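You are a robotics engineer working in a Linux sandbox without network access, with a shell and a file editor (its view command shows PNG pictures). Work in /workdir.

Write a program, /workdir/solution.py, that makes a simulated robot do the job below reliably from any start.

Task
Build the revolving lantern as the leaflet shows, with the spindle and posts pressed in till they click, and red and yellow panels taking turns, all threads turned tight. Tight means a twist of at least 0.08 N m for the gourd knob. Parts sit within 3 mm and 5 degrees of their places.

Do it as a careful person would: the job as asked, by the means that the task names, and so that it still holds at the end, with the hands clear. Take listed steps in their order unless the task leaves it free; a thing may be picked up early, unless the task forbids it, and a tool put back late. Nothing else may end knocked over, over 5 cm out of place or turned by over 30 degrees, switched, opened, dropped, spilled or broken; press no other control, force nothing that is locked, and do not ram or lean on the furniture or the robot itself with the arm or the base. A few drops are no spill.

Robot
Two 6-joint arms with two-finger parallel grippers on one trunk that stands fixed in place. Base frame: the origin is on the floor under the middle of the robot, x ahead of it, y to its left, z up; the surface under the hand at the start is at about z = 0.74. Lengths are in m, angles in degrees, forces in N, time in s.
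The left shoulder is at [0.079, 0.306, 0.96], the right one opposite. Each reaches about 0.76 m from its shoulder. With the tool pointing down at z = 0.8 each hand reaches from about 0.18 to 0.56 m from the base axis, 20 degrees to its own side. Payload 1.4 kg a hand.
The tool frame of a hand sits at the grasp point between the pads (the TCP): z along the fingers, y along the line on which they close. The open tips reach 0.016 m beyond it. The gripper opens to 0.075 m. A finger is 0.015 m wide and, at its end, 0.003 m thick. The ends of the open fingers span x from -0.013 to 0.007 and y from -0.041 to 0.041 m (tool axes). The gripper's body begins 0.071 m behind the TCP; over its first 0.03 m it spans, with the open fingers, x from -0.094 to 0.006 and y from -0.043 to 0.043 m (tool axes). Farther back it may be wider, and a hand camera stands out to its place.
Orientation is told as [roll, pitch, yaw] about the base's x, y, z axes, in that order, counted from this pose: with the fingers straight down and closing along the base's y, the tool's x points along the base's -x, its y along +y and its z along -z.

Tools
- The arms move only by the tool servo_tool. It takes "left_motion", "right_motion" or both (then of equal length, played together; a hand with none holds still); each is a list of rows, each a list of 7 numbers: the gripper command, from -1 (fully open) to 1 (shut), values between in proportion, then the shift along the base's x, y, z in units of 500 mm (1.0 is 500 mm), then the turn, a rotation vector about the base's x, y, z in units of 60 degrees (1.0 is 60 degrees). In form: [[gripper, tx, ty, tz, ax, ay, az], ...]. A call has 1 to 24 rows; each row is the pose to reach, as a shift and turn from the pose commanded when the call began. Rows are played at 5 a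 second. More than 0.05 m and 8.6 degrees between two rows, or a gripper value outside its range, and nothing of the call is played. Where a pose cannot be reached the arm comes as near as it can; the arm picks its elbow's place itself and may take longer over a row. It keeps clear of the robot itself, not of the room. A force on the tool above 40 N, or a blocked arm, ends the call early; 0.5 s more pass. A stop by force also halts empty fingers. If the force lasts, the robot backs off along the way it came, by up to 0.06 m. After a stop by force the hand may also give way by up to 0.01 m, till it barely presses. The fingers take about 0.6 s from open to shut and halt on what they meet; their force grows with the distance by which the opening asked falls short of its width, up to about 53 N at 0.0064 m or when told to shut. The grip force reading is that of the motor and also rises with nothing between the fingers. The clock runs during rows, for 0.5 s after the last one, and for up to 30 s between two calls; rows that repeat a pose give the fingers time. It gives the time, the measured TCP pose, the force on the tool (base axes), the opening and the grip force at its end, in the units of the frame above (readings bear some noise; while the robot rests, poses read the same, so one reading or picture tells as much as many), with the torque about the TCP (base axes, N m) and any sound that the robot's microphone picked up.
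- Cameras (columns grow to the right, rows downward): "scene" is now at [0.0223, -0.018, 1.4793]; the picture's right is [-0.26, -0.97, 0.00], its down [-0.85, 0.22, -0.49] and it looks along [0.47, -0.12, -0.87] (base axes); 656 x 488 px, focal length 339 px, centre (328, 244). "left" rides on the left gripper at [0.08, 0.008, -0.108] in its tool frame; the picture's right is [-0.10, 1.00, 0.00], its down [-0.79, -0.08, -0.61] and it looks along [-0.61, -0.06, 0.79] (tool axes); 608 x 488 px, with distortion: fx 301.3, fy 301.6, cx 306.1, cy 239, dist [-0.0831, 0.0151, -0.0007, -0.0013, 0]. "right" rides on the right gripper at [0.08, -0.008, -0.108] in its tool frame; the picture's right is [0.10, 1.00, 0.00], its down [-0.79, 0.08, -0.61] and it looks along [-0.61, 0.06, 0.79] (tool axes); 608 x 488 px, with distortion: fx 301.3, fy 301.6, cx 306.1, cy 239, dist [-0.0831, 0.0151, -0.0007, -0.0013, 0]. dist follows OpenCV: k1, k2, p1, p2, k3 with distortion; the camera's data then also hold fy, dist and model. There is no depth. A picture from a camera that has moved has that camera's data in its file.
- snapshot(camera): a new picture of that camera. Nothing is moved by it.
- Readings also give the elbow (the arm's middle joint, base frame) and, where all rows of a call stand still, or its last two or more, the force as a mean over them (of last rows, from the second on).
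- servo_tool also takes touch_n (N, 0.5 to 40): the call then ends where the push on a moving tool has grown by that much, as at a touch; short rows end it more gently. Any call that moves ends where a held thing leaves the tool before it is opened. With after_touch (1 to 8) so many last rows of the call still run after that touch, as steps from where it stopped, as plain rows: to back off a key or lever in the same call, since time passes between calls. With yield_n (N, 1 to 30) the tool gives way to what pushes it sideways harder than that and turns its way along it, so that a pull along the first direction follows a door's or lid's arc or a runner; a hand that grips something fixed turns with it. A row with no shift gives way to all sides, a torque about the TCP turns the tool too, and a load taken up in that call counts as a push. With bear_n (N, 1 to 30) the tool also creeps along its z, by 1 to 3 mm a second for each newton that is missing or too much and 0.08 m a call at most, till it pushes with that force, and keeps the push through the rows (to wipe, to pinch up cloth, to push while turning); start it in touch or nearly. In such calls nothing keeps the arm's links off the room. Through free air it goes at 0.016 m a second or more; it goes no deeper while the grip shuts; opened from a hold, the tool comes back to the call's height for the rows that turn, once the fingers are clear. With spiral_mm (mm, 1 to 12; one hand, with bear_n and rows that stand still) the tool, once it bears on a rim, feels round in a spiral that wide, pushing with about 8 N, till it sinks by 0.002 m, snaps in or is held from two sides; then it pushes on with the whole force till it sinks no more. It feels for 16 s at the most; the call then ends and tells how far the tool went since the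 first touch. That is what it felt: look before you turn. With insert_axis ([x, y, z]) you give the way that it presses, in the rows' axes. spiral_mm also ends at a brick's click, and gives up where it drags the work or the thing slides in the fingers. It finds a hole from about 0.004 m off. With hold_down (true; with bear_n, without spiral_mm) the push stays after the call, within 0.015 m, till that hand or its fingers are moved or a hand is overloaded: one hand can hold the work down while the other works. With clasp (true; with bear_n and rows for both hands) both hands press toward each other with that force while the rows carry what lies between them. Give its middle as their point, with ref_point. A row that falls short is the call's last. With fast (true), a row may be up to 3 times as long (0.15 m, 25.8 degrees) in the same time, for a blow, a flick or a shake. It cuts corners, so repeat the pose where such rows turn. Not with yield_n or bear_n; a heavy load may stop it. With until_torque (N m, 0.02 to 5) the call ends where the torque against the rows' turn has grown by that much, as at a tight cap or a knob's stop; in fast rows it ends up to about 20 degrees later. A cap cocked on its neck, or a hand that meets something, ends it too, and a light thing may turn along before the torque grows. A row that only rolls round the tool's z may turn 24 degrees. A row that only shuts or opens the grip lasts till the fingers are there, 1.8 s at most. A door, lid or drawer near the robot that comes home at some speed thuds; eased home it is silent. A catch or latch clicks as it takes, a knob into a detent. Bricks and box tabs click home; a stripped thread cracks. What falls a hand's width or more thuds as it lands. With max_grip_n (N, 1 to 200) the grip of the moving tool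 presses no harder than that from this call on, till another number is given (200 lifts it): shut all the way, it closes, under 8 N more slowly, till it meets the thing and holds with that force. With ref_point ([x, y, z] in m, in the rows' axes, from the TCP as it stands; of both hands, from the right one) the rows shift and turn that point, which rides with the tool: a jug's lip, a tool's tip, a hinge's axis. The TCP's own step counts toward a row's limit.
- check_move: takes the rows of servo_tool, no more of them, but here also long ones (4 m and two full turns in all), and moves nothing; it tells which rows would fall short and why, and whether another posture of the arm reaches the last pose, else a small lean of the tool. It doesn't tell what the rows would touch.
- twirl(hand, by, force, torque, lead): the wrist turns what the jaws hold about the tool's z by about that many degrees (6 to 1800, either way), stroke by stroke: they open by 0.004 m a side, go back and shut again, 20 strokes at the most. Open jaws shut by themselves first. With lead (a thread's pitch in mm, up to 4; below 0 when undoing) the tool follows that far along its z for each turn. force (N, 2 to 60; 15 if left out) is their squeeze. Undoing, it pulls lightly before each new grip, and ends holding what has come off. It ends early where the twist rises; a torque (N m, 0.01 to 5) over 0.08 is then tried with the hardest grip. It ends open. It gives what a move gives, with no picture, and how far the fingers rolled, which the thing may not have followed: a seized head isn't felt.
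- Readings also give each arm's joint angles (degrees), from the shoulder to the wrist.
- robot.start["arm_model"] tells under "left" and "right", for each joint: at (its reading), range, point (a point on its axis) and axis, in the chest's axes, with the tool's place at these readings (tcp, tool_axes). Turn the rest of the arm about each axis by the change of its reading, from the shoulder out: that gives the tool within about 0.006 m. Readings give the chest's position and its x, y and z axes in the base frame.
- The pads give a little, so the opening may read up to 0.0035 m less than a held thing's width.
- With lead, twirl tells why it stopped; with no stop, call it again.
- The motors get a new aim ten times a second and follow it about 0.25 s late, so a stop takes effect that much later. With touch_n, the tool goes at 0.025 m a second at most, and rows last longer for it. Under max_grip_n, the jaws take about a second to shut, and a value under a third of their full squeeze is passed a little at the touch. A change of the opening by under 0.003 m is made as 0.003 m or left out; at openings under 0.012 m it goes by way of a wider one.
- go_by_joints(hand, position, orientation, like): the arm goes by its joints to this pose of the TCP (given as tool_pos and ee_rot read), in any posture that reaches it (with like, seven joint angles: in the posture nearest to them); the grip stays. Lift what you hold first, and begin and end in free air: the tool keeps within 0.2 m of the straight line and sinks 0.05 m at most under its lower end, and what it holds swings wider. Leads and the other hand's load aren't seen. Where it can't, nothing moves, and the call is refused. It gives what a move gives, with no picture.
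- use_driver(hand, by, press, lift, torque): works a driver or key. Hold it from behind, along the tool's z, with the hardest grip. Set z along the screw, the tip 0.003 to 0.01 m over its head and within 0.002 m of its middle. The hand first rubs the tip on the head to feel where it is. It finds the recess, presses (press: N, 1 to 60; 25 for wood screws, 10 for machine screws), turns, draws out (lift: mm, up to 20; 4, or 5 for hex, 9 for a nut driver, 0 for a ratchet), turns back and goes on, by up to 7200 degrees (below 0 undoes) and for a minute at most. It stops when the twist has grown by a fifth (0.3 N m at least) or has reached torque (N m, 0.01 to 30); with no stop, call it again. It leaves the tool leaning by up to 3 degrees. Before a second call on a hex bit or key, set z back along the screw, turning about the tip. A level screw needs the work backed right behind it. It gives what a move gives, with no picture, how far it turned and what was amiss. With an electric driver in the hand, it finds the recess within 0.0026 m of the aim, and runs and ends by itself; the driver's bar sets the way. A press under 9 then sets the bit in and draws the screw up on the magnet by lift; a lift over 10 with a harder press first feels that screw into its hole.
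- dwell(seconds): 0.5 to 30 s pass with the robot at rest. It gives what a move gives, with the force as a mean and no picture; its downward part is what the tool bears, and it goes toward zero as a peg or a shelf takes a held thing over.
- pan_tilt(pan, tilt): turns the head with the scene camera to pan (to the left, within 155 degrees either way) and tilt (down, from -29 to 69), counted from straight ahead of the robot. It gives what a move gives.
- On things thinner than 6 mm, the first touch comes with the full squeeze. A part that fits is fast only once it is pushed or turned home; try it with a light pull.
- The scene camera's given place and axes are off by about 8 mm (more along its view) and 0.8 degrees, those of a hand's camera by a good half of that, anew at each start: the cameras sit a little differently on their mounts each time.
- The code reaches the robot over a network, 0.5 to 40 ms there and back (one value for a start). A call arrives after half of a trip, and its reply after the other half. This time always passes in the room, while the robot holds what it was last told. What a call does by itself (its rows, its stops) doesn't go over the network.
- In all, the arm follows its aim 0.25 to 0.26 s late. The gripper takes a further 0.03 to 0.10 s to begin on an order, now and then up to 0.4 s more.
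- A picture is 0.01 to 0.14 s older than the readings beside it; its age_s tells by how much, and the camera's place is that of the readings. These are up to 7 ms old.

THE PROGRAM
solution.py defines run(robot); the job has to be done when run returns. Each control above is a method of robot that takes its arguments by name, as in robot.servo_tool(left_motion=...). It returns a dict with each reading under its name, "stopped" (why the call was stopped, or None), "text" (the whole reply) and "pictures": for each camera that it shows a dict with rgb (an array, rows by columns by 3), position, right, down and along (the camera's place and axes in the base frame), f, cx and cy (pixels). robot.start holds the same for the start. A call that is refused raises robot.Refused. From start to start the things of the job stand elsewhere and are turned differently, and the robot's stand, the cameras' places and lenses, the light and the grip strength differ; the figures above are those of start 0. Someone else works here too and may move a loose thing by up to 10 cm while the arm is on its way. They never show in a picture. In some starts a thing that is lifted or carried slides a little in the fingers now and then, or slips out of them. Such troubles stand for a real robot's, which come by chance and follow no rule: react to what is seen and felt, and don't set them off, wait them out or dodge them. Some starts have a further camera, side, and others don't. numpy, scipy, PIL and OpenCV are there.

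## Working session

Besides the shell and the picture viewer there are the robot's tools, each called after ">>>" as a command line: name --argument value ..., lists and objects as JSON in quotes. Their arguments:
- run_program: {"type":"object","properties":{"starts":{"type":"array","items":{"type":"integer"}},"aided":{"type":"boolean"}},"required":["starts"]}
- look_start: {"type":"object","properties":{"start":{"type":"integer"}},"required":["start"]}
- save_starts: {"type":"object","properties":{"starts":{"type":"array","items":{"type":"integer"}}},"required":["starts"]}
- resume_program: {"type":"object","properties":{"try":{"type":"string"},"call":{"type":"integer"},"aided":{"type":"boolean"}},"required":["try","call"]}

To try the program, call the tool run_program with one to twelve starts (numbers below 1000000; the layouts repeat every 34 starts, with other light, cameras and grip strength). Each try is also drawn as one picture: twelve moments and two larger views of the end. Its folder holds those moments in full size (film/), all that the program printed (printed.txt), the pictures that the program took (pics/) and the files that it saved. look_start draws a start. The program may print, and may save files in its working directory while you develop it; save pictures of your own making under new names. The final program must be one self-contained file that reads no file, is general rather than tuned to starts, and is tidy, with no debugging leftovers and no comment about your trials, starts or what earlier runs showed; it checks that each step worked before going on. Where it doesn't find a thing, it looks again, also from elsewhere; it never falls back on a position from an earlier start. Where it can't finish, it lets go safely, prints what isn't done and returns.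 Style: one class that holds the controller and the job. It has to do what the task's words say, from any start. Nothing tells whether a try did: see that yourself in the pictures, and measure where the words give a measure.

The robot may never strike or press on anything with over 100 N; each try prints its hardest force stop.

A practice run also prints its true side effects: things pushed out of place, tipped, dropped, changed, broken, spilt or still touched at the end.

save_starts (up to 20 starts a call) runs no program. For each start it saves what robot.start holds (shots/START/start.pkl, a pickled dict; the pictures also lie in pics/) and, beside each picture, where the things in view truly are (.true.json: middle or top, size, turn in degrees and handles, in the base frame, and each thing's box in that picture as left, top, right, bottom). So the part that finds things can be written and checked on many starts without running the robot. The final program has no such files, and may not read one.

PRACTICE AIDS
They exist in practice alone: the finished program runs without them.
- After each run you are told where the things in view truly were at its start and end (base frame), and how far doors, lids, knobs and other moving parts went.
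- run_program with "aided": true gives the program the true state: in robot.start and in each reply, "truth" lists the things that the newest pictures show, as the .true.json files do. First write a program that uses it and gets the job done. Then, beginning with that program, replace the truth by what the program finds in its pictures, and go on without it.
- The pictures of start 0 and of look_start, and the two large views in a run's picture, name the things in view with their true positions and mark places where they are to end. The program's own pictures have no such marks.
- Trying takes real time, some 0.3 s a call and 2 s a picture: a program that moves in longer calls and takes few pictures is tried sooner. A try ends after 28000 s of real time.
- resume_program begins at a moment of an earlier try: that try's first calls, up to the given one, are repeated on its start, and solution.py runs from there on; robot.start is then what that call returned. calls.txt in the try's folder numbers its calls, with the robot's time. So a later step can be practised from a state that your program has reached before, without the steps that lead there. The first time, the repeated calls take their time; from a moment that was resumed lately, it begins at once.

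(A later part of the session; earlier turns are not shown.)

View /workdir/v/m.png

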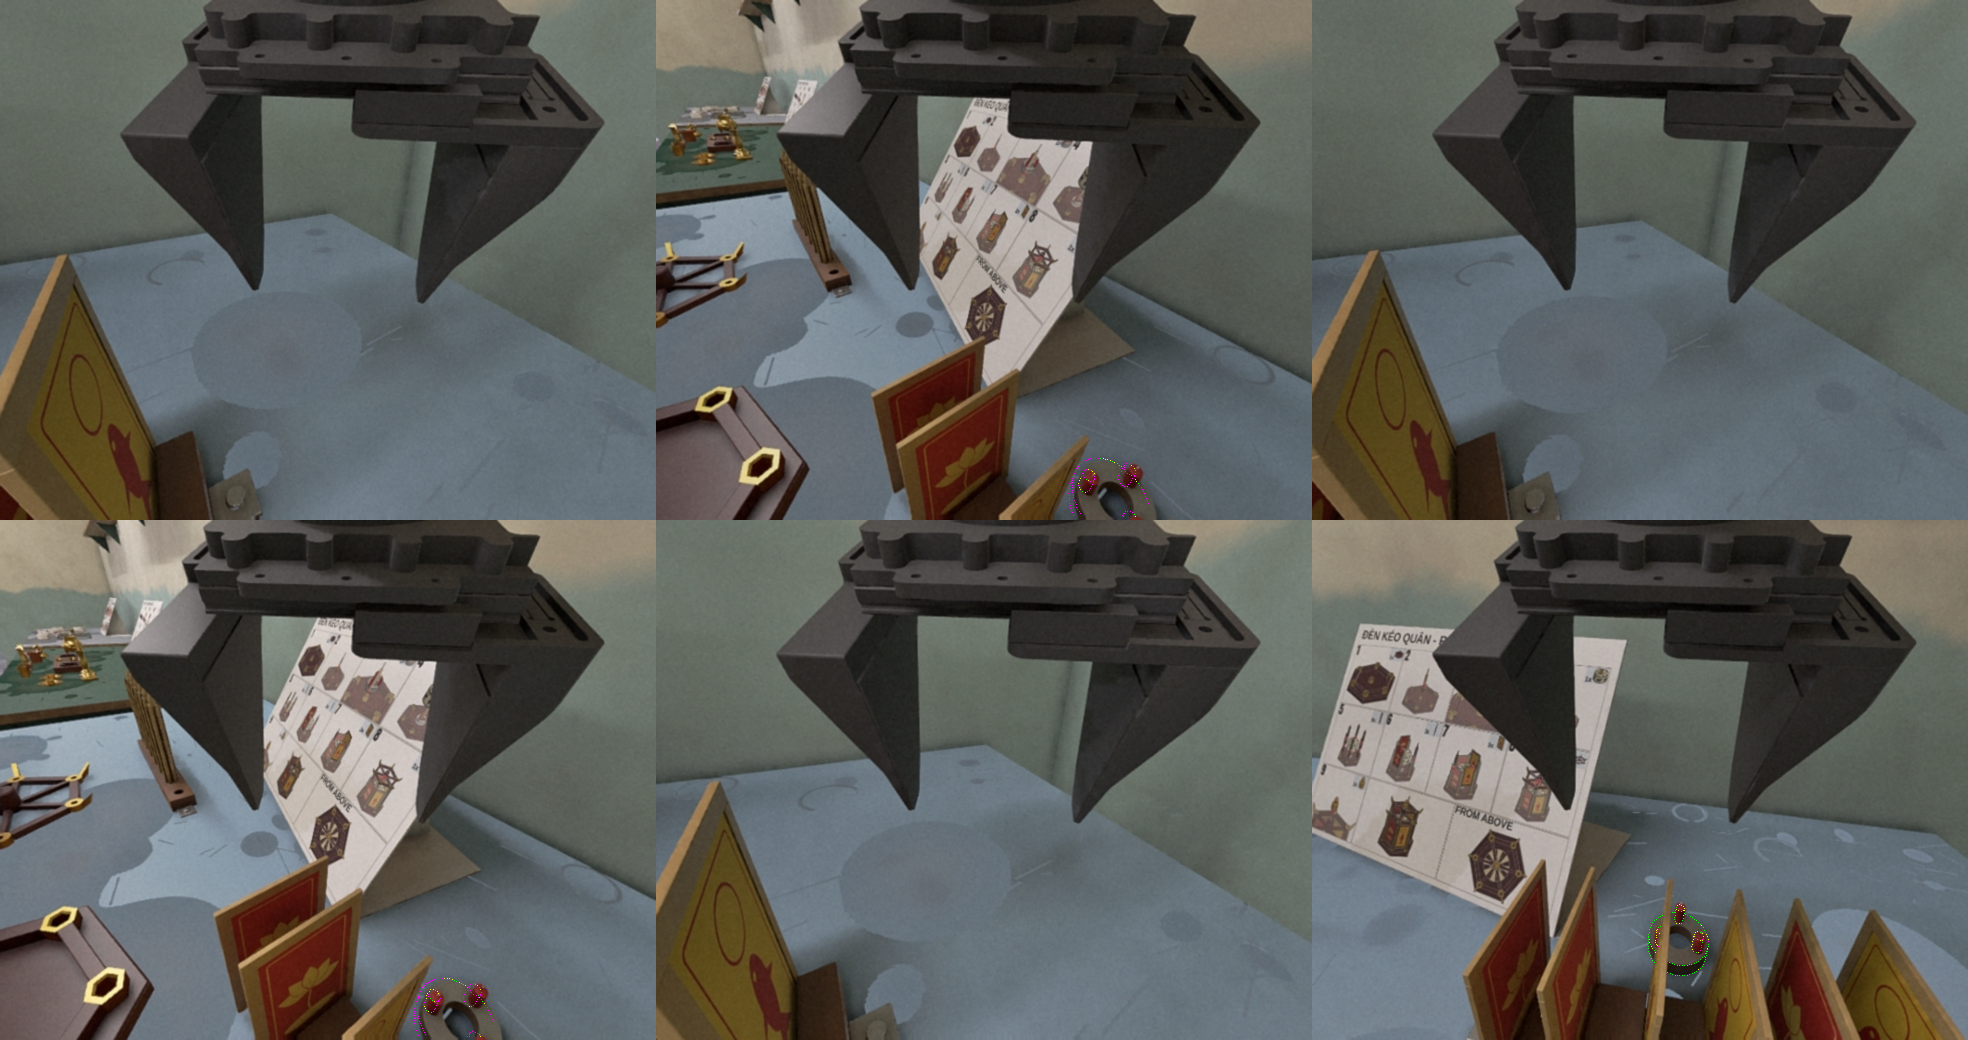

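```bash
cd /workdir && nproc && wc -l src/*.py && cat src/a_head.py src/c_vision.py
```

```text
2
  111 src/a_head.py
  441 src/c_vision.py
  135 src/d_parts.py
  288 src/e_arm.py
  886 src/f_job.py
 1861 total
"""Builds the revolving lantern: spindle, candle ring, rotor, posts, panels, crown and knob.

The arms' readings are only roughly true, so every grasp and every fit is steered by the
cameras: solid models of the parts and of the fingers are fitted to the edges in the pictures.
"""
from itertools import accumulate, permutations
from types import SimpleNamespace as Record

import cv2
import numpy as np
from scipy.linalg import block_diag
from scipy.ndimage import maximum_filter
from scipy.sparse.csgraph import dijkstra
from scipy.spatial.transform import Rotation

TABLE = 0.74
MM = 1e-3
DEG = np.pi / 180
UP = np.array([0.0, 0.0, 1.0])
SIDE = {"left": 1, "right": -1}


# ---------------------------------------------------------------- poses

def shift(x=0.0, y=0.0, z=0.0):
    """The pose of a shift. Like most helpers here, it also takes arrays of values."""
    offsets = np.stack(np.broadcast_arrays(x, y, z), -1)
    pose = np.tile(np.eye(4), offsets.shape[:-1] + (1, 1))
    pose[..., :3, 3] = offsets
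    return pose


def turn(x=0.0, y=0.0, z=0.0):
    """The pose of a rotation vector, given in degrees."""
    vectors = np.stack(np.broadcast_arrays(x, y, z), -1) * DEG
    pose = np.tile(np.eye(4), vectors.shape[:-1] + (1, 1))
    matrices = Rotation.from_rotvec(vectors.reshape(-1, 3)).as_matrix()
    pose[..., :3, :3] = matrices.reshape(vectors.shape + (3,))
    return pose


def inverse(pose):
    return np.linalg.inv(pose)


def carry(pose, points):
    """Points that are given in a pose's own axes, in the axes of its parent."""
    moved = np.asarray(points) @ np.swapaxes(pose[..., :3, :3], -1, -2)
    return moved + (pose[:3, 3] if pose.ndim == 2 else pose[..., None, :3, 3])


def from_twist(twist):
    return shift(*twist.T[:3]) @ turn(*(twist.T[3:] / DEG))


def to_twist(pose):
    return np.r_[pose[:3, 3], Rotation.from_matrix(pose[:3, :3]).as_rotvec()]


def step_between(start, end):
    """The shift (m) and the turn (degrees) from one pose to another, in the base's axes."""
    rotation = Rotation.from_matrix(end[:3, :3] @ start[:3, :3].T)
    return np.array([end[:3, 3] - start[:3, 3], rotation.as_rotvec() / DEG])


def stepped(pose, step):
    return shift(*(pose[:3, 3] + step[0])) @ turn(*step[1]) @ shift(*-pose[:3, 3]) @ pose


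def blend(start, end, shares):
    """Poses on the straight way between two poses."""
    offset, rotation = step_between(start, end)
    poses = turn(*np.multiply.outer(rotation, shares)) @ start
    poses[..., :3, 3] = start[:3, 3] + np.multiply.outer(shares, offset)
    return poses


def heading(pose):
    """Where the pose's x axis points, in degrees about the vertical."""
    return np.arctan2(pose[..., 1, 0], pose[..., 0, 0]) / DEG


def lean(pose):
    """The angle between the pose's z axis and the vertical, in degrees."""
    return np.arccos(np.clip(pose[..., 2, 2], -1, 1)) / DEG


def wrap(angle, period=360):
    return (angle + period / 2) % period - period / 2


def spread(place, angle):
    """Six standard deviations from millimetres and degrees (one or three values each)."""
    return np.r_[np.broadcast_to(place, 3) * MM, np.broadcast_to(angle, 3) * DEG]


def doubt_of(place, angle):
    return np.diag(spread(place, angle) ** 2)


def grid(*values):
    """Every combination of these values, as one flat array for each."""
    return [axis.ravel() for axis in np.meshgrid(*map(np.atleast_1d, values), indexing="ij")]


FINGERS_DOWN = turn(y=180)


def tool_pose(point, yaw=0.0, pitch=0.0):
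    """A hand at a point; a negative pitch points its fingers ahead along the yaw."""
    return shift(*point) @ turn(z=yaw) @ turn(y=pitch) @ FINGERS_DOWN


# ---------------------------------------------------------------- solids and frames

COLOURS = {name: np.array(tone) for name, tone in {
    "table": (-0.13, -0.10, 5.0), "maroon": (0.33, 0.05, 4.35), "gold": (0.20, 0.68, 4.8),
    "wood": (0.16, 0.36, 4.8), "rack": (0.24, 0.26, 4.4), "red": (0.80, 0.15, 4.4),
    "yellow": (0.18, 0.65, 4.7), "steel": (0.05, 0.06, 4.8), "paper": (0.05, 0.05, 5.3),
    "drum": (0.04, 0.16, 4.9), "finger": (0.03, 0.03, 4.0),
}.items()}
TONE_WEIGHT = np.array([1.0, 1.0, 0.3])


def polygon(radius, sides=20, start=0.0):
    angles = start * DEG + np.arange(sides) * 2 * np.pi / sides
    return radius * np.c_[np.cos(angles), np.sin(angles)]


def rectangle(x0, x1, y0, y1):
    return np.array([[x0, y0], [x1, y0], [x1, y1], [x0, y1]], float)


def solid(colour, lower, z0, z1, upper=None, place=None, traced=True):
    """A convex solid between two outlines (mm, anticlockwise). Untraced ones only hide others."""
    upper = lower if upper is None else upper
    n = len(lower)
    corners = np.r_[np.c_[lower, np.full(n, z0)], np.c_[upper, np.full(n, z1)]] * MM
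    corners = corners if place is None else carry(place, corners)
    i, j = np.arange(n), (np.arange(n) + 1) % n
    normals = np.cross(corners[j + n] - corners[i], corners[i + n] - corners[j])
    axis = np.cross(corners[1] - corners[0], corners[2] - corners[1])
    normals = np.r_[normals, [-axis, axis]]
    normals /= np.linalg.norm(normals, axis=1, keepdims=True)
    return Record(
        colour=colour, corners=corners, normals=normals, traced=traced,
        offsets=(normals @ corners.T).max(1),
        edges=np.r_[np.c_[i, j], np.c_[i + n, j + n], np.c_[j, j + n]],
        faces=np.r_[np.c_[i, i * 0 + n], np.c_[i, i * 0 + n + 1], np.c_[i, j]])


def lathe(colour, profile, sides=20, place=None, traced=True):
    """Solids of a turned shape; the profile lists (height, radius) in mm."""
    return [solid(colour, polygon(r0, sides), z0, z1, polygon(r1, sides), place, traced)
            for (z0, r0), (z1, r1) in zip(profile, profile[1:]) if z1 > z0]


def frame(pose, parent=None, solids=(), doubt=None):
    """A frame that may carry solids. Its doubt, a covariance in its own axes, lets a fit move it."""
    return Record(pose=pose, parent=parent, solids=list(solids), doubt=doubt,
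                  seen=0.0, count=0, total=0)


def lineage(item):
    return [] if item is None else [item] + lineage(item.parent)


def rides_on(item, other):
    return any(link is other for link in lineage(item))


def placed(item):
    return np.eye(4) if item is None else placed(item.parent) @ item.pose


def hang(item, parent):
    """Gives the frame another parent and leaves it where it is."""
    item.pose, item.parent = inverse(placed(parent)) @ placed(item), parent


# ---------------------------------------------------------------- pictures

def camera_pose(picture):
    pose = shift(*picture["position"])
    axes = np.c_[picture["right"], picture["down"], picture["along"]]
    pose[:3, :3] = Rotation.from_matrix(axes).as_matrix()
    return pose


def make_view(picture, eye, bodies=()):
    """An undistorted picture with its tones (two of colour, one of brightness), seen from eye."""
    rgb = np.asarray(picture["rgb"], np.float32)
    focal, centre = picture["f"], np.array([picture["cx"], picture["cy"]])
    if picture.get("dist") is not None:
        lens = np.array([[focal, 0, centre[0]], [0, picture.get("fy", focal), centre[1]], [0, 0, 1]])
        flat = np.array([[focal, 0, centre[0] + 24], [0, focal, centre[1] + 16], [0, 0, 1]])
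        size = (rgb.shape[1] + 48, rgb.shape[0] + 32)
        maps = cv2.initUndistortRectifyMap(lens, np.asarray(picture["dist"], float), None, flat,
                                           size, cv2.CV_32FC1)
        valid = ((maps[0] > 1) & (maps[0] < rgb.shape[1] - 2)
                 & (maps[1] > 1) & (maps[1] < rgb.shape[0] - 2))
        rgb = cv2.remap(rgb, *maps, cv2.INTER_CUBIC, borderMode=cv2.BORDER_REPLICATE).clip(0, 255)
        centre = centre + (24, 16)
    else:
        valid = np.ones(rgb.shape[:2], bool)
    rgb = cv2.GaussianBlur(rgb, (0, 0), 0.6)
    log = np.log(rgb + 10)
    tones = np.dstack([log[..., 0] - log[..., 1], log[..., 1] - log[..., 2], log.mean(2)])
    coarse = cv2.resize(tones, None, fx=0.125, fy=0.125, interpolation=cv2.INTER_AREA).reshape(-1, 3)
    blueness = -coarse @ (1, 2, 0)
    on_table_top = blueness > max(np.percentile(blueness, 96) - 0.16, 0.1)
    if on_table_top.mean() > 0.03:
        tones += (COLOURS["table"] - np.median(coarse[on_table_top], axis=0)).astype(np.float32)
    return Record(rgb=rgb, tones=tones, valid=valid.astype(np.float32), focal=focal,
                  centre=centre - 0.5, eye=eye, bodies=list(bodies))


def project(view, points):
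    """Pixels of points that are given in the camera's axes."""
    return view.centre + view.focal * points[..., :2] / np.maximum(points[..., 2:], 1e-3)


def pixels_of(view, points):
    return project(view, carry(inverse(placed(view.eye)), points))


def rays_of(view, pixels):
    return np.c_[(pixels - view.centre) / view.focal, np.ones(len(pixels))]


def on_level(view, pixels, height):
    """The points at a height that are seen at these pixels."""
    eye = placed(view.eye)
    rays = rays_of(view, pixels) @ eye[:3, :3].T
    return eye[:3, 3] + rays * (height - eye[2, 3]) / np.minimum(rays[:, 2:], -1e-3)


def sample(image, pixels):
    flat = np.asarray(pixels, np.float32).reshape(-1, 2)
    rows = len(flat) // 1024 + 1
    table = np.zeros((rows * 1024, 2), np.float32)
    table[:len(flat)] = flat
    values = cv2.remap(image, table.reshape(rows, 1024, 2), None, cv2.INTER_LINEAR, borderValue=0)
    return values.reshape(rows * 1024, -1)[:len(flat)].reshape(pixels.shape[:-1] + image.shape[2:])


def cast(view, pixels, bodies):
    """Depth, expected tones and the solid's id at these pixels; the table lies behind it all."""
    rays = rays_of(view, pixels)
    depth, owner = np.full(len(pixels), 9.0), np.zeros(len(pixels), int)
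    tones = np.tile(COLOURS["table"], (len(pixels), 1))
    to_eye = inverse(placed(view.eye))
    across, down = pixels.T.copy()
    for body in bodies:
        pose = placed(body)
        relative = to_eye @ pose
        origin = inverse(relative)[:3, 3]
        for part in body.solids:
            outline = project(view, carry(relative, part.corners))
            low, high = outline.min(0), outline.max(0)
            near = np.flatnonzero((across >= low[0]) & (across <= high[0])
                                  & (down >= low[1]) & (down <= high[1]))
            if not len(near):
                continue
            slope = rays[near] @ (relative[:3, :3] @ part.normals.T)
            crossing = (part.offsets - part.normals @ origin) / np.where(slope == 0, 1e-12, slope)
            entries = np.where(slope < 0, crossing, -9)
            entry, face = entries.max(1), entries.argmax(1)
            hit = (entry < np.where(slope >= 0, crossing, 9).min(1)) & (entry > 0.01)
            hit &= entry < depth[near]
            depth[near[hit]], owner[near[hit]] = entry[hit], id(part)
            tones[near[hit]] = COLOURS[part.colour]
            if part.colour != "finger":
                tones[near[hit], 2] += 0.45 * (part.normals[face[hit]] @ pose[2, :3] - 1)
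    return depth, tones, owner


def outline(view, body, spacing):
    """Points on those of the body's edges that face the camera, whether hidden or not."""
    relative = inverse(placed(view.eye)) @ placed(body)
    origin = inverse(relative)[:3, 3]
    lines, owners = [np.zeros((0, 2, 3))], []
    for part in body.solids:
        if part.traced:
            facing = (part.normals @ origin > part.offsets)[part.faces]
            sharp = (part.normals[part.faces].prod(1).sum(1) < 0.7) & facing.all(1)
            lines.append(part.corners[part.edges[sharp | (facing[:, 0] != facing[:, 1])]])
            owners += [id(part)] * len(lines[-1])
    lines = np.concatenate(lines)
    seen = carry(relative, lines)
    keep = (seen[..., 2] > 0.03).all(1)
    lines, owners, ends = lines[keep], np.array(owners, int)[keep], project(view, seen[keep])
    lengths = np.linalg.norm(ends[:, 1] - ends[:, 0], axis=1).clip(1e-6, 900)
    bounds = np.r_[0, np.cumsum(lengths)]
    marks = np.arange(spacing / 2, bounds[-1], spacing)
    line = np.searchsorted(bounds, marks) - 1
    along = ((marks - bounds[line]) / lengths[line])[:, None]
    points = lines[line, 0] * (1 - along) + lines[line, 1] * along
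    normals = (ends[line, 1] - ends[line, 0]) @ np.array([[0, 1], [-1, 0]])
    normals /= np.linalg.norm(normals, axis=1, keepdims=True)
    seen = carry(relative, points)
    pixels = project(view, seen)
    keep = sample(view.valid, pixels) > 0.99
    return points[keep], pixels[keep], normals[keep], seen[keep, 2], owners[line][keep]


def trace(view, bodies, spacing=4.0):
    """Points on the bodies' visible edges, with the change of tone expected across each."""
    outlines = [outline(view, body, spacing) for body in bodies]
    index = np.repeat(np.arange(len(bodies)), [len(entry[0]) for entry in outlines])
    points, pixels, normals, distance, owner = map(np.concatenate, zip(*outlines))
    depth, tones, hit = cast(view, np.r_[pixels - 1.2 * normals, pixels + 1.2 * normals], view.bodies)
    depth, tones, own = depth.reshape(2, -1), tones.reshape(2, -1, 3), hit.reshape(2, -1) == owner
    change = (tones[1] - tones[0]) * TONE_WEIGHT
    slack = 1.5 * MM + 4 * distance / view.focal
    keep = (depth > distance - np.where(own, 4, 1) * slack).all(0)
    keep &= (depth.min(0) < distance + 2 * slack) & (np.linalg.norm(change, axis=1) > 0.09)
    return Record(bodies=bodies, index=index[keep], points=points[keep], pixels=pixels[keep],
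                  normals=normals[keep], change=change[keep])


def evidence(view, normals, expected, pixels):
    """How well (0 to 1) the picture shows each edge point's change of tone at its pixels."""
    step = 1.5 * normals[:, None]
    change = (sample(view.tones, pixels + step) - sample(view.tones, pixels - step)) * TONE_WEIGHT
    size = np.linalg.norm(expected, axis=1)[:, None]
    along = np.einsum("nkc,nc->nk", change, expected) / size
    agreement = along / (np.sqrt(np.einsum("nkc,nkc->nk", change, change)) + 0.02)
    inside = sample(view.valid, pixels + step) * sample(view.valid, pixels - step) > 0.99
    return np.clip(along / (0.6 * size), 0, 1) * np.clip(1.25 * agreement, 0, 1) * inside


def match(view, edges, reach):
    """For each edge point, the pixel of the picture's edge along its normal, and a weight."""
    offsets = np.arange(-reach - 1, reach + 1.01, 0.5)
    pixels = edges.pixels[:, None] + offsets[:, None] * edges.normals[:, None]
    profile = sample(view.rgb, pixels)
    slope = np.linalg.norm(profile[:, 2:] - profile[:, :-2], axis=2)
    before, middle, after = slope[:, :-2], slope[:, 1:-1], slope[:, 2:]
    offsets = offsets[2:-2]
    support = evidence(view, edges.normals, edges.change, pixels[:, 2:-2])
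    score = support * (middle >= before) * (middle > after) * np.sqrt(middle / (middle + 15))
    best = (score * np.exp(-0.5 * (offsets / reach) ** 2)).argmax(1)
    pick = np.arange(len(best)), best
    curve = np.minimum(before[pick] - 2 * middle[pick] + after[pick], -1e-6)
    fine = np.clip(0.25 * (before[pick] - after[pick]) / curve, -0.25, 0.25)
    goals = edges.pixels + (offsets[best] + fine)[:, None] * edges.normals
    return goals, np.where(score[pick] > 0.15, support[pick], 0)


def edge_rows(view, edges, free):
    """The edge points' present pixels, and how they move along their normals with each frame."""
    eye = placed(view.eye)
    poses = np.array([placed(body) for body in edges.bodies])[edges.index]
    points = np.einsum("nij,nj->ni", poses[:, :3, :3], edges.points) + poses[:, :3, 3]
    seen = carry(inverse(eye), points)
    depth = np.maximum(seen[:, 2:], 1e-3)
    pull = np.c_[edges.normals, -(edges.normals * seen[:, :2]).sum(1, keepdims=True) / depth]
    pull = (pull * view.focal / depth) @ eye[:3, :3].T
    rows = np.zeros((len(points), 6 * len(free)))
    for k, item in enumerate(free):
        signs = np.array([int(rides_on(body, item)) - rides_on(view.eye, item)
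                          for body in edges.bodies])[edges.index, None]
        pose = placed(item)
        rows[:, 6 * k:6 * k + 3] = signs * pull @ pose[:3, :3]
        rows[:, 6 * k + 3:6 * k + 6] = signs * np.cross(points - pose[:3, 3], pull) @ pose[:3, :3]
    return project(view, seen), rows


def adjust(found, free, priors, scale):
    """Moves the free frames so that the edge points meet their matches, ignoring strays."""
    stiffness = block_diag(*[inverse(item.doubt) for item in free])
    for _ in range(4):
        normal = stiffness.copy()
        pull = -stiffness @ np.concatenate([to_twist(inverse(prior) @ item.pose)
                                            for prior, item in zip(priors, free)])
        for view, edges, goals, weights in found:
            pixels, rows = edge_rows(view, edges, free)
            miss = ((goals - pixels) * edges.normals).sum(1)
            weights = weights / (1 + (miss / scale) ** 2) ** 2 / max(scale, 1.5) ** 2
            normal += rows.T @ (rows * weights[:, None])
            pull += rows.T @ (weights * miss)
        step = np.linalg.solve(normal, pull)
        for k, item in enumerate(free):
            item.pose = item.pose @ from_twist(step[6 * k:6 * k + 6])
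    return inverse(normal)


def patches(edges, size=8, most=48):
    """Sets of neighbouring edge points, shared out so that small bodies have their say."""
    generator = np.random.default_rng(0)
    labels = np.unique(np.c_[edges.index, edges.pixels // 48], axis=0, return_inverse=True)[1].ravel()
    groups = [np.flatnonzero(labels == label) for label in np.unique(labels)]
    groups = np.array([group[np.linspace(0, len(group) - 1, size).astype(int)]
                       for group in groups if len(group) >= 5], int).reshape(-1, size)
    owners = edges.index[groups[:, 0]]
    ranks = generator.random(len(groups)) * np.sqrt(np.bincount(owners)[owners])
    return groups[np.argsort(ranks)[:most]]


def rough_fit(view, bodies, free):
    """Searches all that the frames' doubts allow for the poses that best explain the picture."""
    edges = trace(view, bodies)
    groups = patches(edges)
    if not len(groups):
        return
    root = np.linalg.cholesky(block_diag(*[item.doubt for item in free]))
    moves = np.stack([edge_rows(view, Record(**{**vars(edges), "normals": edges.normals * 0 + axis}),
                                free)[1][groups].mean(1) @ root for axis in np.eye(2)], 1)
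    modes = np.linalg.svd(moves.reshape(-1, len(root)), full_matrices=False)[2][:10]
    moves = moves @ modes.T
    half = int(np.clip(1.5 * np.percentile(np.linalg.norm(moves, axis=2), 85), 4, 32))
    steps, members = 2.0 * np.arange(-half, half + 1), groups.ravel()
    maps = evidence(view, edges.normals[members], edges.change[members],
                    edges.pixels[members, None] + np.column_stack(grid(steps, steps)))
    maps = maps.reshape(*groups.shape, len(steps), len(steps)).mean(1) ** 2
    maps = sum(share * maximum_filter(maps, (1, width, width))
               for share, width in ((0.35, 1), (0.35, 3), (0.2, 5), (0.1, 11)))
    maps = np.pad(maps, ((0, 0), (1, 1), (1, 1)))

    def merit(guesses):
        cells = np.rint(moves @ guesses.T / 2).clip(-half - 1, half + 1).astype(int) + half + 1
        support = maps[np.arange(len(groups))[:, None], cells[:, 0], cells[:, 1]]
        return support.mean(0) - 0.004 * (guesses ** 2).sum(1)

    generator = np.random.default_rng(0)
    guesses = generator.normal(size=(5000, len(modes))) * generator.uniform(0.3, 1.4, (5000, 1))
    guesses = guesses[np.argsort(-merit(guesses))[:250]]
    merits = merit(guesses)
    for k in range(70):
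        trials = guesses + generator.uniform(0, 0.6, (250, 1)) * (
            generator.permutation(guesses) - generator.permutation(guesses))
        scores = merit(trials)
        better = scores > merits
        guesses[better], merits[better] = trials[better], scores[better]
        if k % 10 == 9:
            kept = np.tile(np.argsort(-merits)[:125], 2)
            guesses, merits = guesses[kept], merits[kept]
    for item, twist in zip(free, (root @ modes.T @ guesses[merits.argmax()]).reshape(-1, 6)):
        item.pose = item.pose @ from_twist(twist)


def fit(sights, free, priors=None, search=False, reaches=(5, 4, 2.5, 2)):
    """Fits the free frames to sights, pairs of a view and the bodies to be matched in it.

    With search, a rough fit comes first. A body's `seen` becomes the share of its edge points
    that were found, and `count` their number. Returns the covariance of the free frames.
    """
    priors = priors or [item.pose.copy() for item in free]
    if search:
        rough_fit(*sights[0], free)
    for reach in reaches:
        traces = [(view, trace(view, bodies)) for view, bodies in sights]
        found = [(view, edges, *match(view, edges, reach)) for view, edges in traces]
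        covariance = adjust(found, free, priors, reach / 2)
    tally = {id(body): np.zeros(2) for _, bodies in sights for body in bodies}
    for view, edges, goals, weights in found:
        miss = ((goals - edge_rows(view, edges, [])[0]) * edges.normals).sum(1)
        good = (abs(miss) < 1.2) & (weights > 0.3)
        for k, body in enumerate(edges.bodies):
            tally[id(body)] += good[edges.index == k].sum(), (edges.index == k).sum()
            body.count, body.total = tally[id(body)]
            body.seen = body.count / max(body.total, 1)
    return covariance


def covered(view, bodies):
    """A mask of the pixels that these bodies cover, with a small margin."""
    mask = np.zeros(view.valid.shape, np.uint8)
    for body in bodies:
        relative = inverse(placed(view.eye)) @ placed(body)
        for part in body.solids:
            corners = carry(relative, part.corners)
            if corners[:, 2].min() > 0.01:
                hull = cv2.convexHull(np.round(project(view, corners)).astype(np.int32))
                cv2.fillConvexPoly(mask, hull, 1)
    return np.maximum(cv2.dilate(mask, np.ones((5, 5))), 1 - view.valid).astype(np.float32)


def likeness(tones, expected):
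    difference = (tones - expected) * TONE_WEIGHT
    return np.exp(-(difference ** 2).sum(-1) / (2 * (0.1 + 0.2 * abs(expected[..., :2]).max(-1)) ** 2))


def swatches(view, bodies, count=90):
    """Points on the bodies with their expected tones, and points of the table close around."""
    corners = pixels_of(view, np.concatenate([carry(placed(body), part.corners)
                                              for body in bodies for part in body.solids]))
    low, high = corners.min(0), corners.max(0)
    low, high = low - 0.12 * (high - low) - 2, high + 0.12 * (high - low) + 2
    pixels = np.column_stack(grid(*np.linspace(low, high, 44).T))
    depth, tones, _ = cast(view, pixels, bodies)
    inside = (depth < 9).reshape(44, 44).astype(np.uint8)
    beside = cv2.dilate(inside, np.ones((7, 7))) > cv2.dilate(inside, np.ones((3, 3)))
    chosen = [np.random.default_rng(0).permutation(np.flatnonzero(mask))[:count]
              for mask in (inside, beside)]
    points = carry(placed(view.eye), rays_of(view, pixels[chosen[0]]) * depth[chosen[0], None])
    return points, tones[chosen[0]], on_level(view, pixels[chosen[1]], TABLE)


def colour_scores(view, bodies, offsets, hidden):
    """How well (0 to 1) the picture shows the bodies' colours when they are shifted by offsets."""
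    points, tones, beside = swatches(view, bodies)
    scores = np.ones(len(offsets))
    for spots, expected, unknown in ((points, tones, 0.15), (beside, COLOURS["table"], 0.6)):
        pixels = pixels_of(view, spots + offsets[:, None])
        blind = np.maximum(sample(hidden, pixels), 1 - sample(view.valid, pixels))
        value = (likeness(sample(view.tones, pixels), expected) * (1 - blind) + unknown * blind).mean(1)
        scores *= value if spots is points else 0.4 + 0.6 * value
    return scores


def locate(view, bodies, region, rests, step=0.004):
    """Where in a region (x0, x1, y0, y1) of the table the bodies' colours are best seen.

    Gives a score (0 to 1) and a pose for each resting pose of the first body, which carries
    the others, the best first. What view.bodies cover is left out.
    """
    root = bodies[0]
    hidden = covered(view, [body for body in view.bodies if not rides_on(body, root)])
    colours = {part.colour for body in bodies for part in body.solids}
    alike = np.max([likeness(view.tones, COLOURS[colour]) for colour in colours], 0) * (1 - hidden)
    x, y = grid(np.arange(*region[:2], step), np.arange(*region[2:], step))
    middle = np.array([x.mean(), y.mean(), TABLE])
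    offsets = np.c_[x, y, np.full(len(x), TABLE)] - middle
    root.pose = shift(*middle) @ rests[len(rests) // 2]
    spots = swatches(view, bodies, 16)[0]
    rough = sample(alike.astype(np.float32), pixels_of(view, spots + offsets[:, None])).sum(1)
    offsets = offsets[np.argsort(-rough)[:2500]]
    found = []
    for rest in rests:
        root.pose = shift(*middle) @ rest
        scores = colour_scores(view, bodies, offsets, hidden)
        found.append((scores.max(), shift(*offsets[scores.argmax()]) @ root.pose))
    return sorted(found, key=lambda entry: -entry[0])


def redness(view, panel):
    """How many more red than yellow pixels the view shows on a panel's paper."""
    x, z = grid(np.linspace(-0.03, 0.03, 30), np.linspace(0.01, 0.114, 50))
    pixels = np.unique(pixels_of(view, carry(placed(panel), np.c_[x, 0 * x, z])).round(), axis=0)
    pixels = pixels[(cast(view, pixels, view.bodies)[2] == id(panel.solids[1]))
                    & (sample(view.valid, pixels) > 0.99)]
    tones = sample(view.tones, pixels)
    return (likeness(tones, COLOURS["red"]) - likeness(tones, COLOURS["yellow"])).sum()


def red_as_yellow(view):
    """The view as it would be if all red paper were yellow."""
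    red = likeness(view.tones, COLOURS["red"]) > likeness(view.tones, COLOURS["rack"])
    tones = np.where(red[..., None], COLOURS["yellow"], view.tones)
    return Record(**{**vars(view), "tones": tones.astype(np.float32)})
```

```bash
cd /workdir && cat src/d_parts.py
```

```text
# ---------------------------------------------------------------- the parts, in mm

CORNERS = np.arange(0, 360, 60)
SOCKET_RADIUS = 90 * MM
APOTHEM = 77.9


def base_solids():
    solids = [solid("maroon", polygon(115, 6), 1, 17.7)]
    for angle in CORNERS:
        solids.append(solid("gold", polygon(13.8, 6, 30), 17.7, 31.7,
                            place=turn(z=angle) @ shift(SOCKET_RADIUS)))
        solids.append(solid("maroon", rectangle(APOTHEM - 5.6, APOTHEM + 5.7, -35, 35), 17.7, 30.6,
                            place=turn(z=angle + 30)))
    return solids + lathe("gold", [(17.7, 10.9), (31.5, 10.9), (33, 9.4)])


def spindle_solids():
    return (lathe("wood", [(0, 4.5), (2, 5.9), (90, 5.9), (93, 2.9)], 12)
            + lathe("steel", [(93, 2.15), (122, 2.15), (125, 0.6)], 8))


def ring_solids():
    solids = lathe("steel", [(0, 28), (14, 28)], 32)
    for angle in (0, 120, 240):
        solids += lathe("red", [(14, 4.3), (31, 4.3)], 10, turn(z=angle) @ shift(19 * MM))
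    return solids


def rotor_solids():
    return lathe("drum", [(0, 52), (49.3, 52)], 48) + lathe("wood", [(49.3, 8.2), (77, 8.2)], 14)


def post_solids():
    solids = lathe("wood", [(0, 5), (2, 6.6), (12.4, 6.6), (141.2, 6)], 6)
    for angle in (0, 60, 120):
        fin = rectangle(-9.7, 9.7, -1.4, 1.4)
        solids.append(solid("wood", fin, 12.4, 138.2, place=turn(z=angle)))
        solids.append(solid("wood", fin, 138.2, 141.2, fin * (1, 0.15), turn(z=angle)))
    return solids + lathe("wood", [(141.2, 3.8), (149, 3.8), (156, 1)], 10)


def panel_solids():
    return [solid("wood", rectangle(-39, 39, 0, 124), -1.5, 1.5, place=turn(x=90)),
            solid("yellow", rectangle(-31.2, 31.2, 7.8, 116.2), -1.55, 1.55, place=turn(x=90))]


def crown_solids():
    solids = lathe("maroon", [(0, 14.6), (31.5, 14.6), (33, 13.1)]) + lathe("steel", [(33, 3), (43, 3)], 8)
    for angle in CORNERS:
        solids += lathe("gold", [(0, 11.6), (9.2, 11.6)], 16, turn(z=angle) @ shift(SOCKET_RADIUS))
        solids.append(solid("maroon", rectangle(APOTHEM - 5.9, APOTHEM + 5.9, -36, 36), 0, 8.8,
                            place=turn(z=angle + 30)))
        solids.append(solid("maroon", rectangle(10, 82, -3.8, 3.8), 0, 8, place=turn(z=angle)))
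    return solids


def knob_solids():
    return lathe("gold", [(0, 11.2), (5, 14), (20.3, 13.8), (25.2, 5.7), (31.8, 9), (38.3, 6.4),
                          (43.6, 0.8)])


def leaflet_solids():
    return [solid("paper", rectangle(0, 3, -211.6, 211.6), 0, 303, place=turn(y=30))]


def hull(half_x, half_y, z0, z1, radius=0.0, place=np.eye(4)):
    """A box with rounded upright edges that the arms keep clear of."""
    return Record(pose=place @ shift(z=(z0 + z1) / 2 * MM), radius=radius * MM,
                  half=np.array([half_x, half_y, (z1 - z0) / 2]) * MM)


KINDS = {
    "base": (base_solids, [hull(0, 0, 0, 17.7, 112), hull(0, 0, 0, 33, 11)]
             + [hull(8, 52, 0, 31.7, 4, turn(z=angle + 30) @ shift(APOTHEM * MM)) for angle in CORNERS]),
    "spindle": (spindle_solids, [hull(0, 0, 0, 93, 6), hull(0, 0, 93, 125, 2.2)]),
    "ring": (ring_solids, [hull(0, 0, 0, 14, 28), hull(0, 0, 14, 33, 23.5)]),
    "rotor": (rotor_solids, [hull(0, 0, 0, 50, 52), hull(0, 0, 50, 77, 8.2)]),
    "post": (post_solids, [hull(0, 0, 0, 141, 10), hull(0, 0, 141, 156, 4)]),
    "panel": (panel_solids, [hull(39, 1.5, 0, 124)]),
    "crown": (crown_solids, [hull(0, 0, 0, 9, 102), hull(0, 0, 0, 43, 14.6)]
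              + [hull(11, 3, 0, 28, 0, turn(z=angle) @ shift(0.11)) for angle in CORNERS]),
    "knob": (knob_solids, [hull(0, 0, 0, 22, 14), hull(0, 0, 22, 43.6, 9)]),
    "post rack": (lambda: [solid("rack", rectangle(-18.2, 18.2, -140, 140), 0, 19.1)],
                  [hull(18.2, 140, 0, 19.1), hull(9, 158, 0, 6)]),
    "panel rack": (lambda: [solid("rack", rectangle(-30, 30, -125, 125), 0, 27)],
                   [hull(30, 125, 0, 27), hull(9, 143, 0, 6)]),
    "trunk": (lambda: [solid("finger", rectangle(40, 162, -435, 435), 800, 862, traced=False)],
              [hull(160, 435, 795, 865), hull(0, 0, 865, 1500, 45)]
              + [hull(0, 0, 865, 1070, 68, shift(0.06, 0.3 * side)) for side in (1, -1)]),
    "leaflet": (leaflet_solids, [hull(5, 214, 0, 306, 0, turn(y=30))]),
}

IN_RACK = {"spindle": doubt_of([0.4, 0.4, 0.05], [1.0, 1.0, 0.1]),
           "post": doubt_of([0.4, 0.4, 0.05], [0.6, 0.6, 3.0]),
           "panel": doubt_of([0.7, 0.7, 0.05], [1.8, 0.05, 1.0])}


def on_table(pose, place=2.5, angle=1.5):
    """The doubt of a thing that rests on the table in this pose, from millimetres and degrees."""
    axes = block_diag(pose[:3, :3], pose[:3, :3])
    return axes.T @ doubt_of([place, place, 0.05], [0.02, 0.02, angle]) @ axes


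def make_thing(kind, pose=np.eye(4), parent=None, doubt=None):
    """A frame with the solids that cameras see and the hulls that arms avoid."""
    build, hulls = KINDS[kind]
    thing = frame(pose.copy(), parent, build(), doubt)
    thing.kind, thing.hulls = kind, hulls
    ends = np.concatenate([part.corners[part.edges] for part in thing.solids])
    points = np.linspace(ends[:, 0], ends[:, 1], 14).reshape(-1, 3)
    thing.skin = points[np.unique(np.round(points / 0.012), axis=0, return_index=True)[1]]
    return thing


def make_kit():
    """All things of the job, with the spindle, posts and panels in their racks."""
    kit = {kind: make_thing(kind) for kind in
           ("base", "crown", "rotor", "post rack", "panel rack", "leaflet", "ring", "knob", "trunk")}
    kit["spindle"] = make_thing("spindle", shift(0, -0.12, 0.004), kit["post rack"], IN_RACK["spindle"])
    for k in range(6):
        kit[f"post {k + 1}"] = make_thing("post", shift(0, 0.04 * k - 0.08, 0.006),
                                          kit["post rack"], IN_RACK["post"])
        kit[f"panel {k + 1}"] = make_thing("panel", shift(0, 0.105 - 0.042 * k, 0.008),
                                           kit["panel rack"], IN_RACK["panel"])
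    for name, thing in kit.items():
        thing.name, thing.known, thing.haunts = name, name == "trunk", []
    return kit


def is_known(thing):
    """Whether a thing's place is known; one in a hand always is."""
    return getattr(lineage(thing)[-1], "known", True)
```

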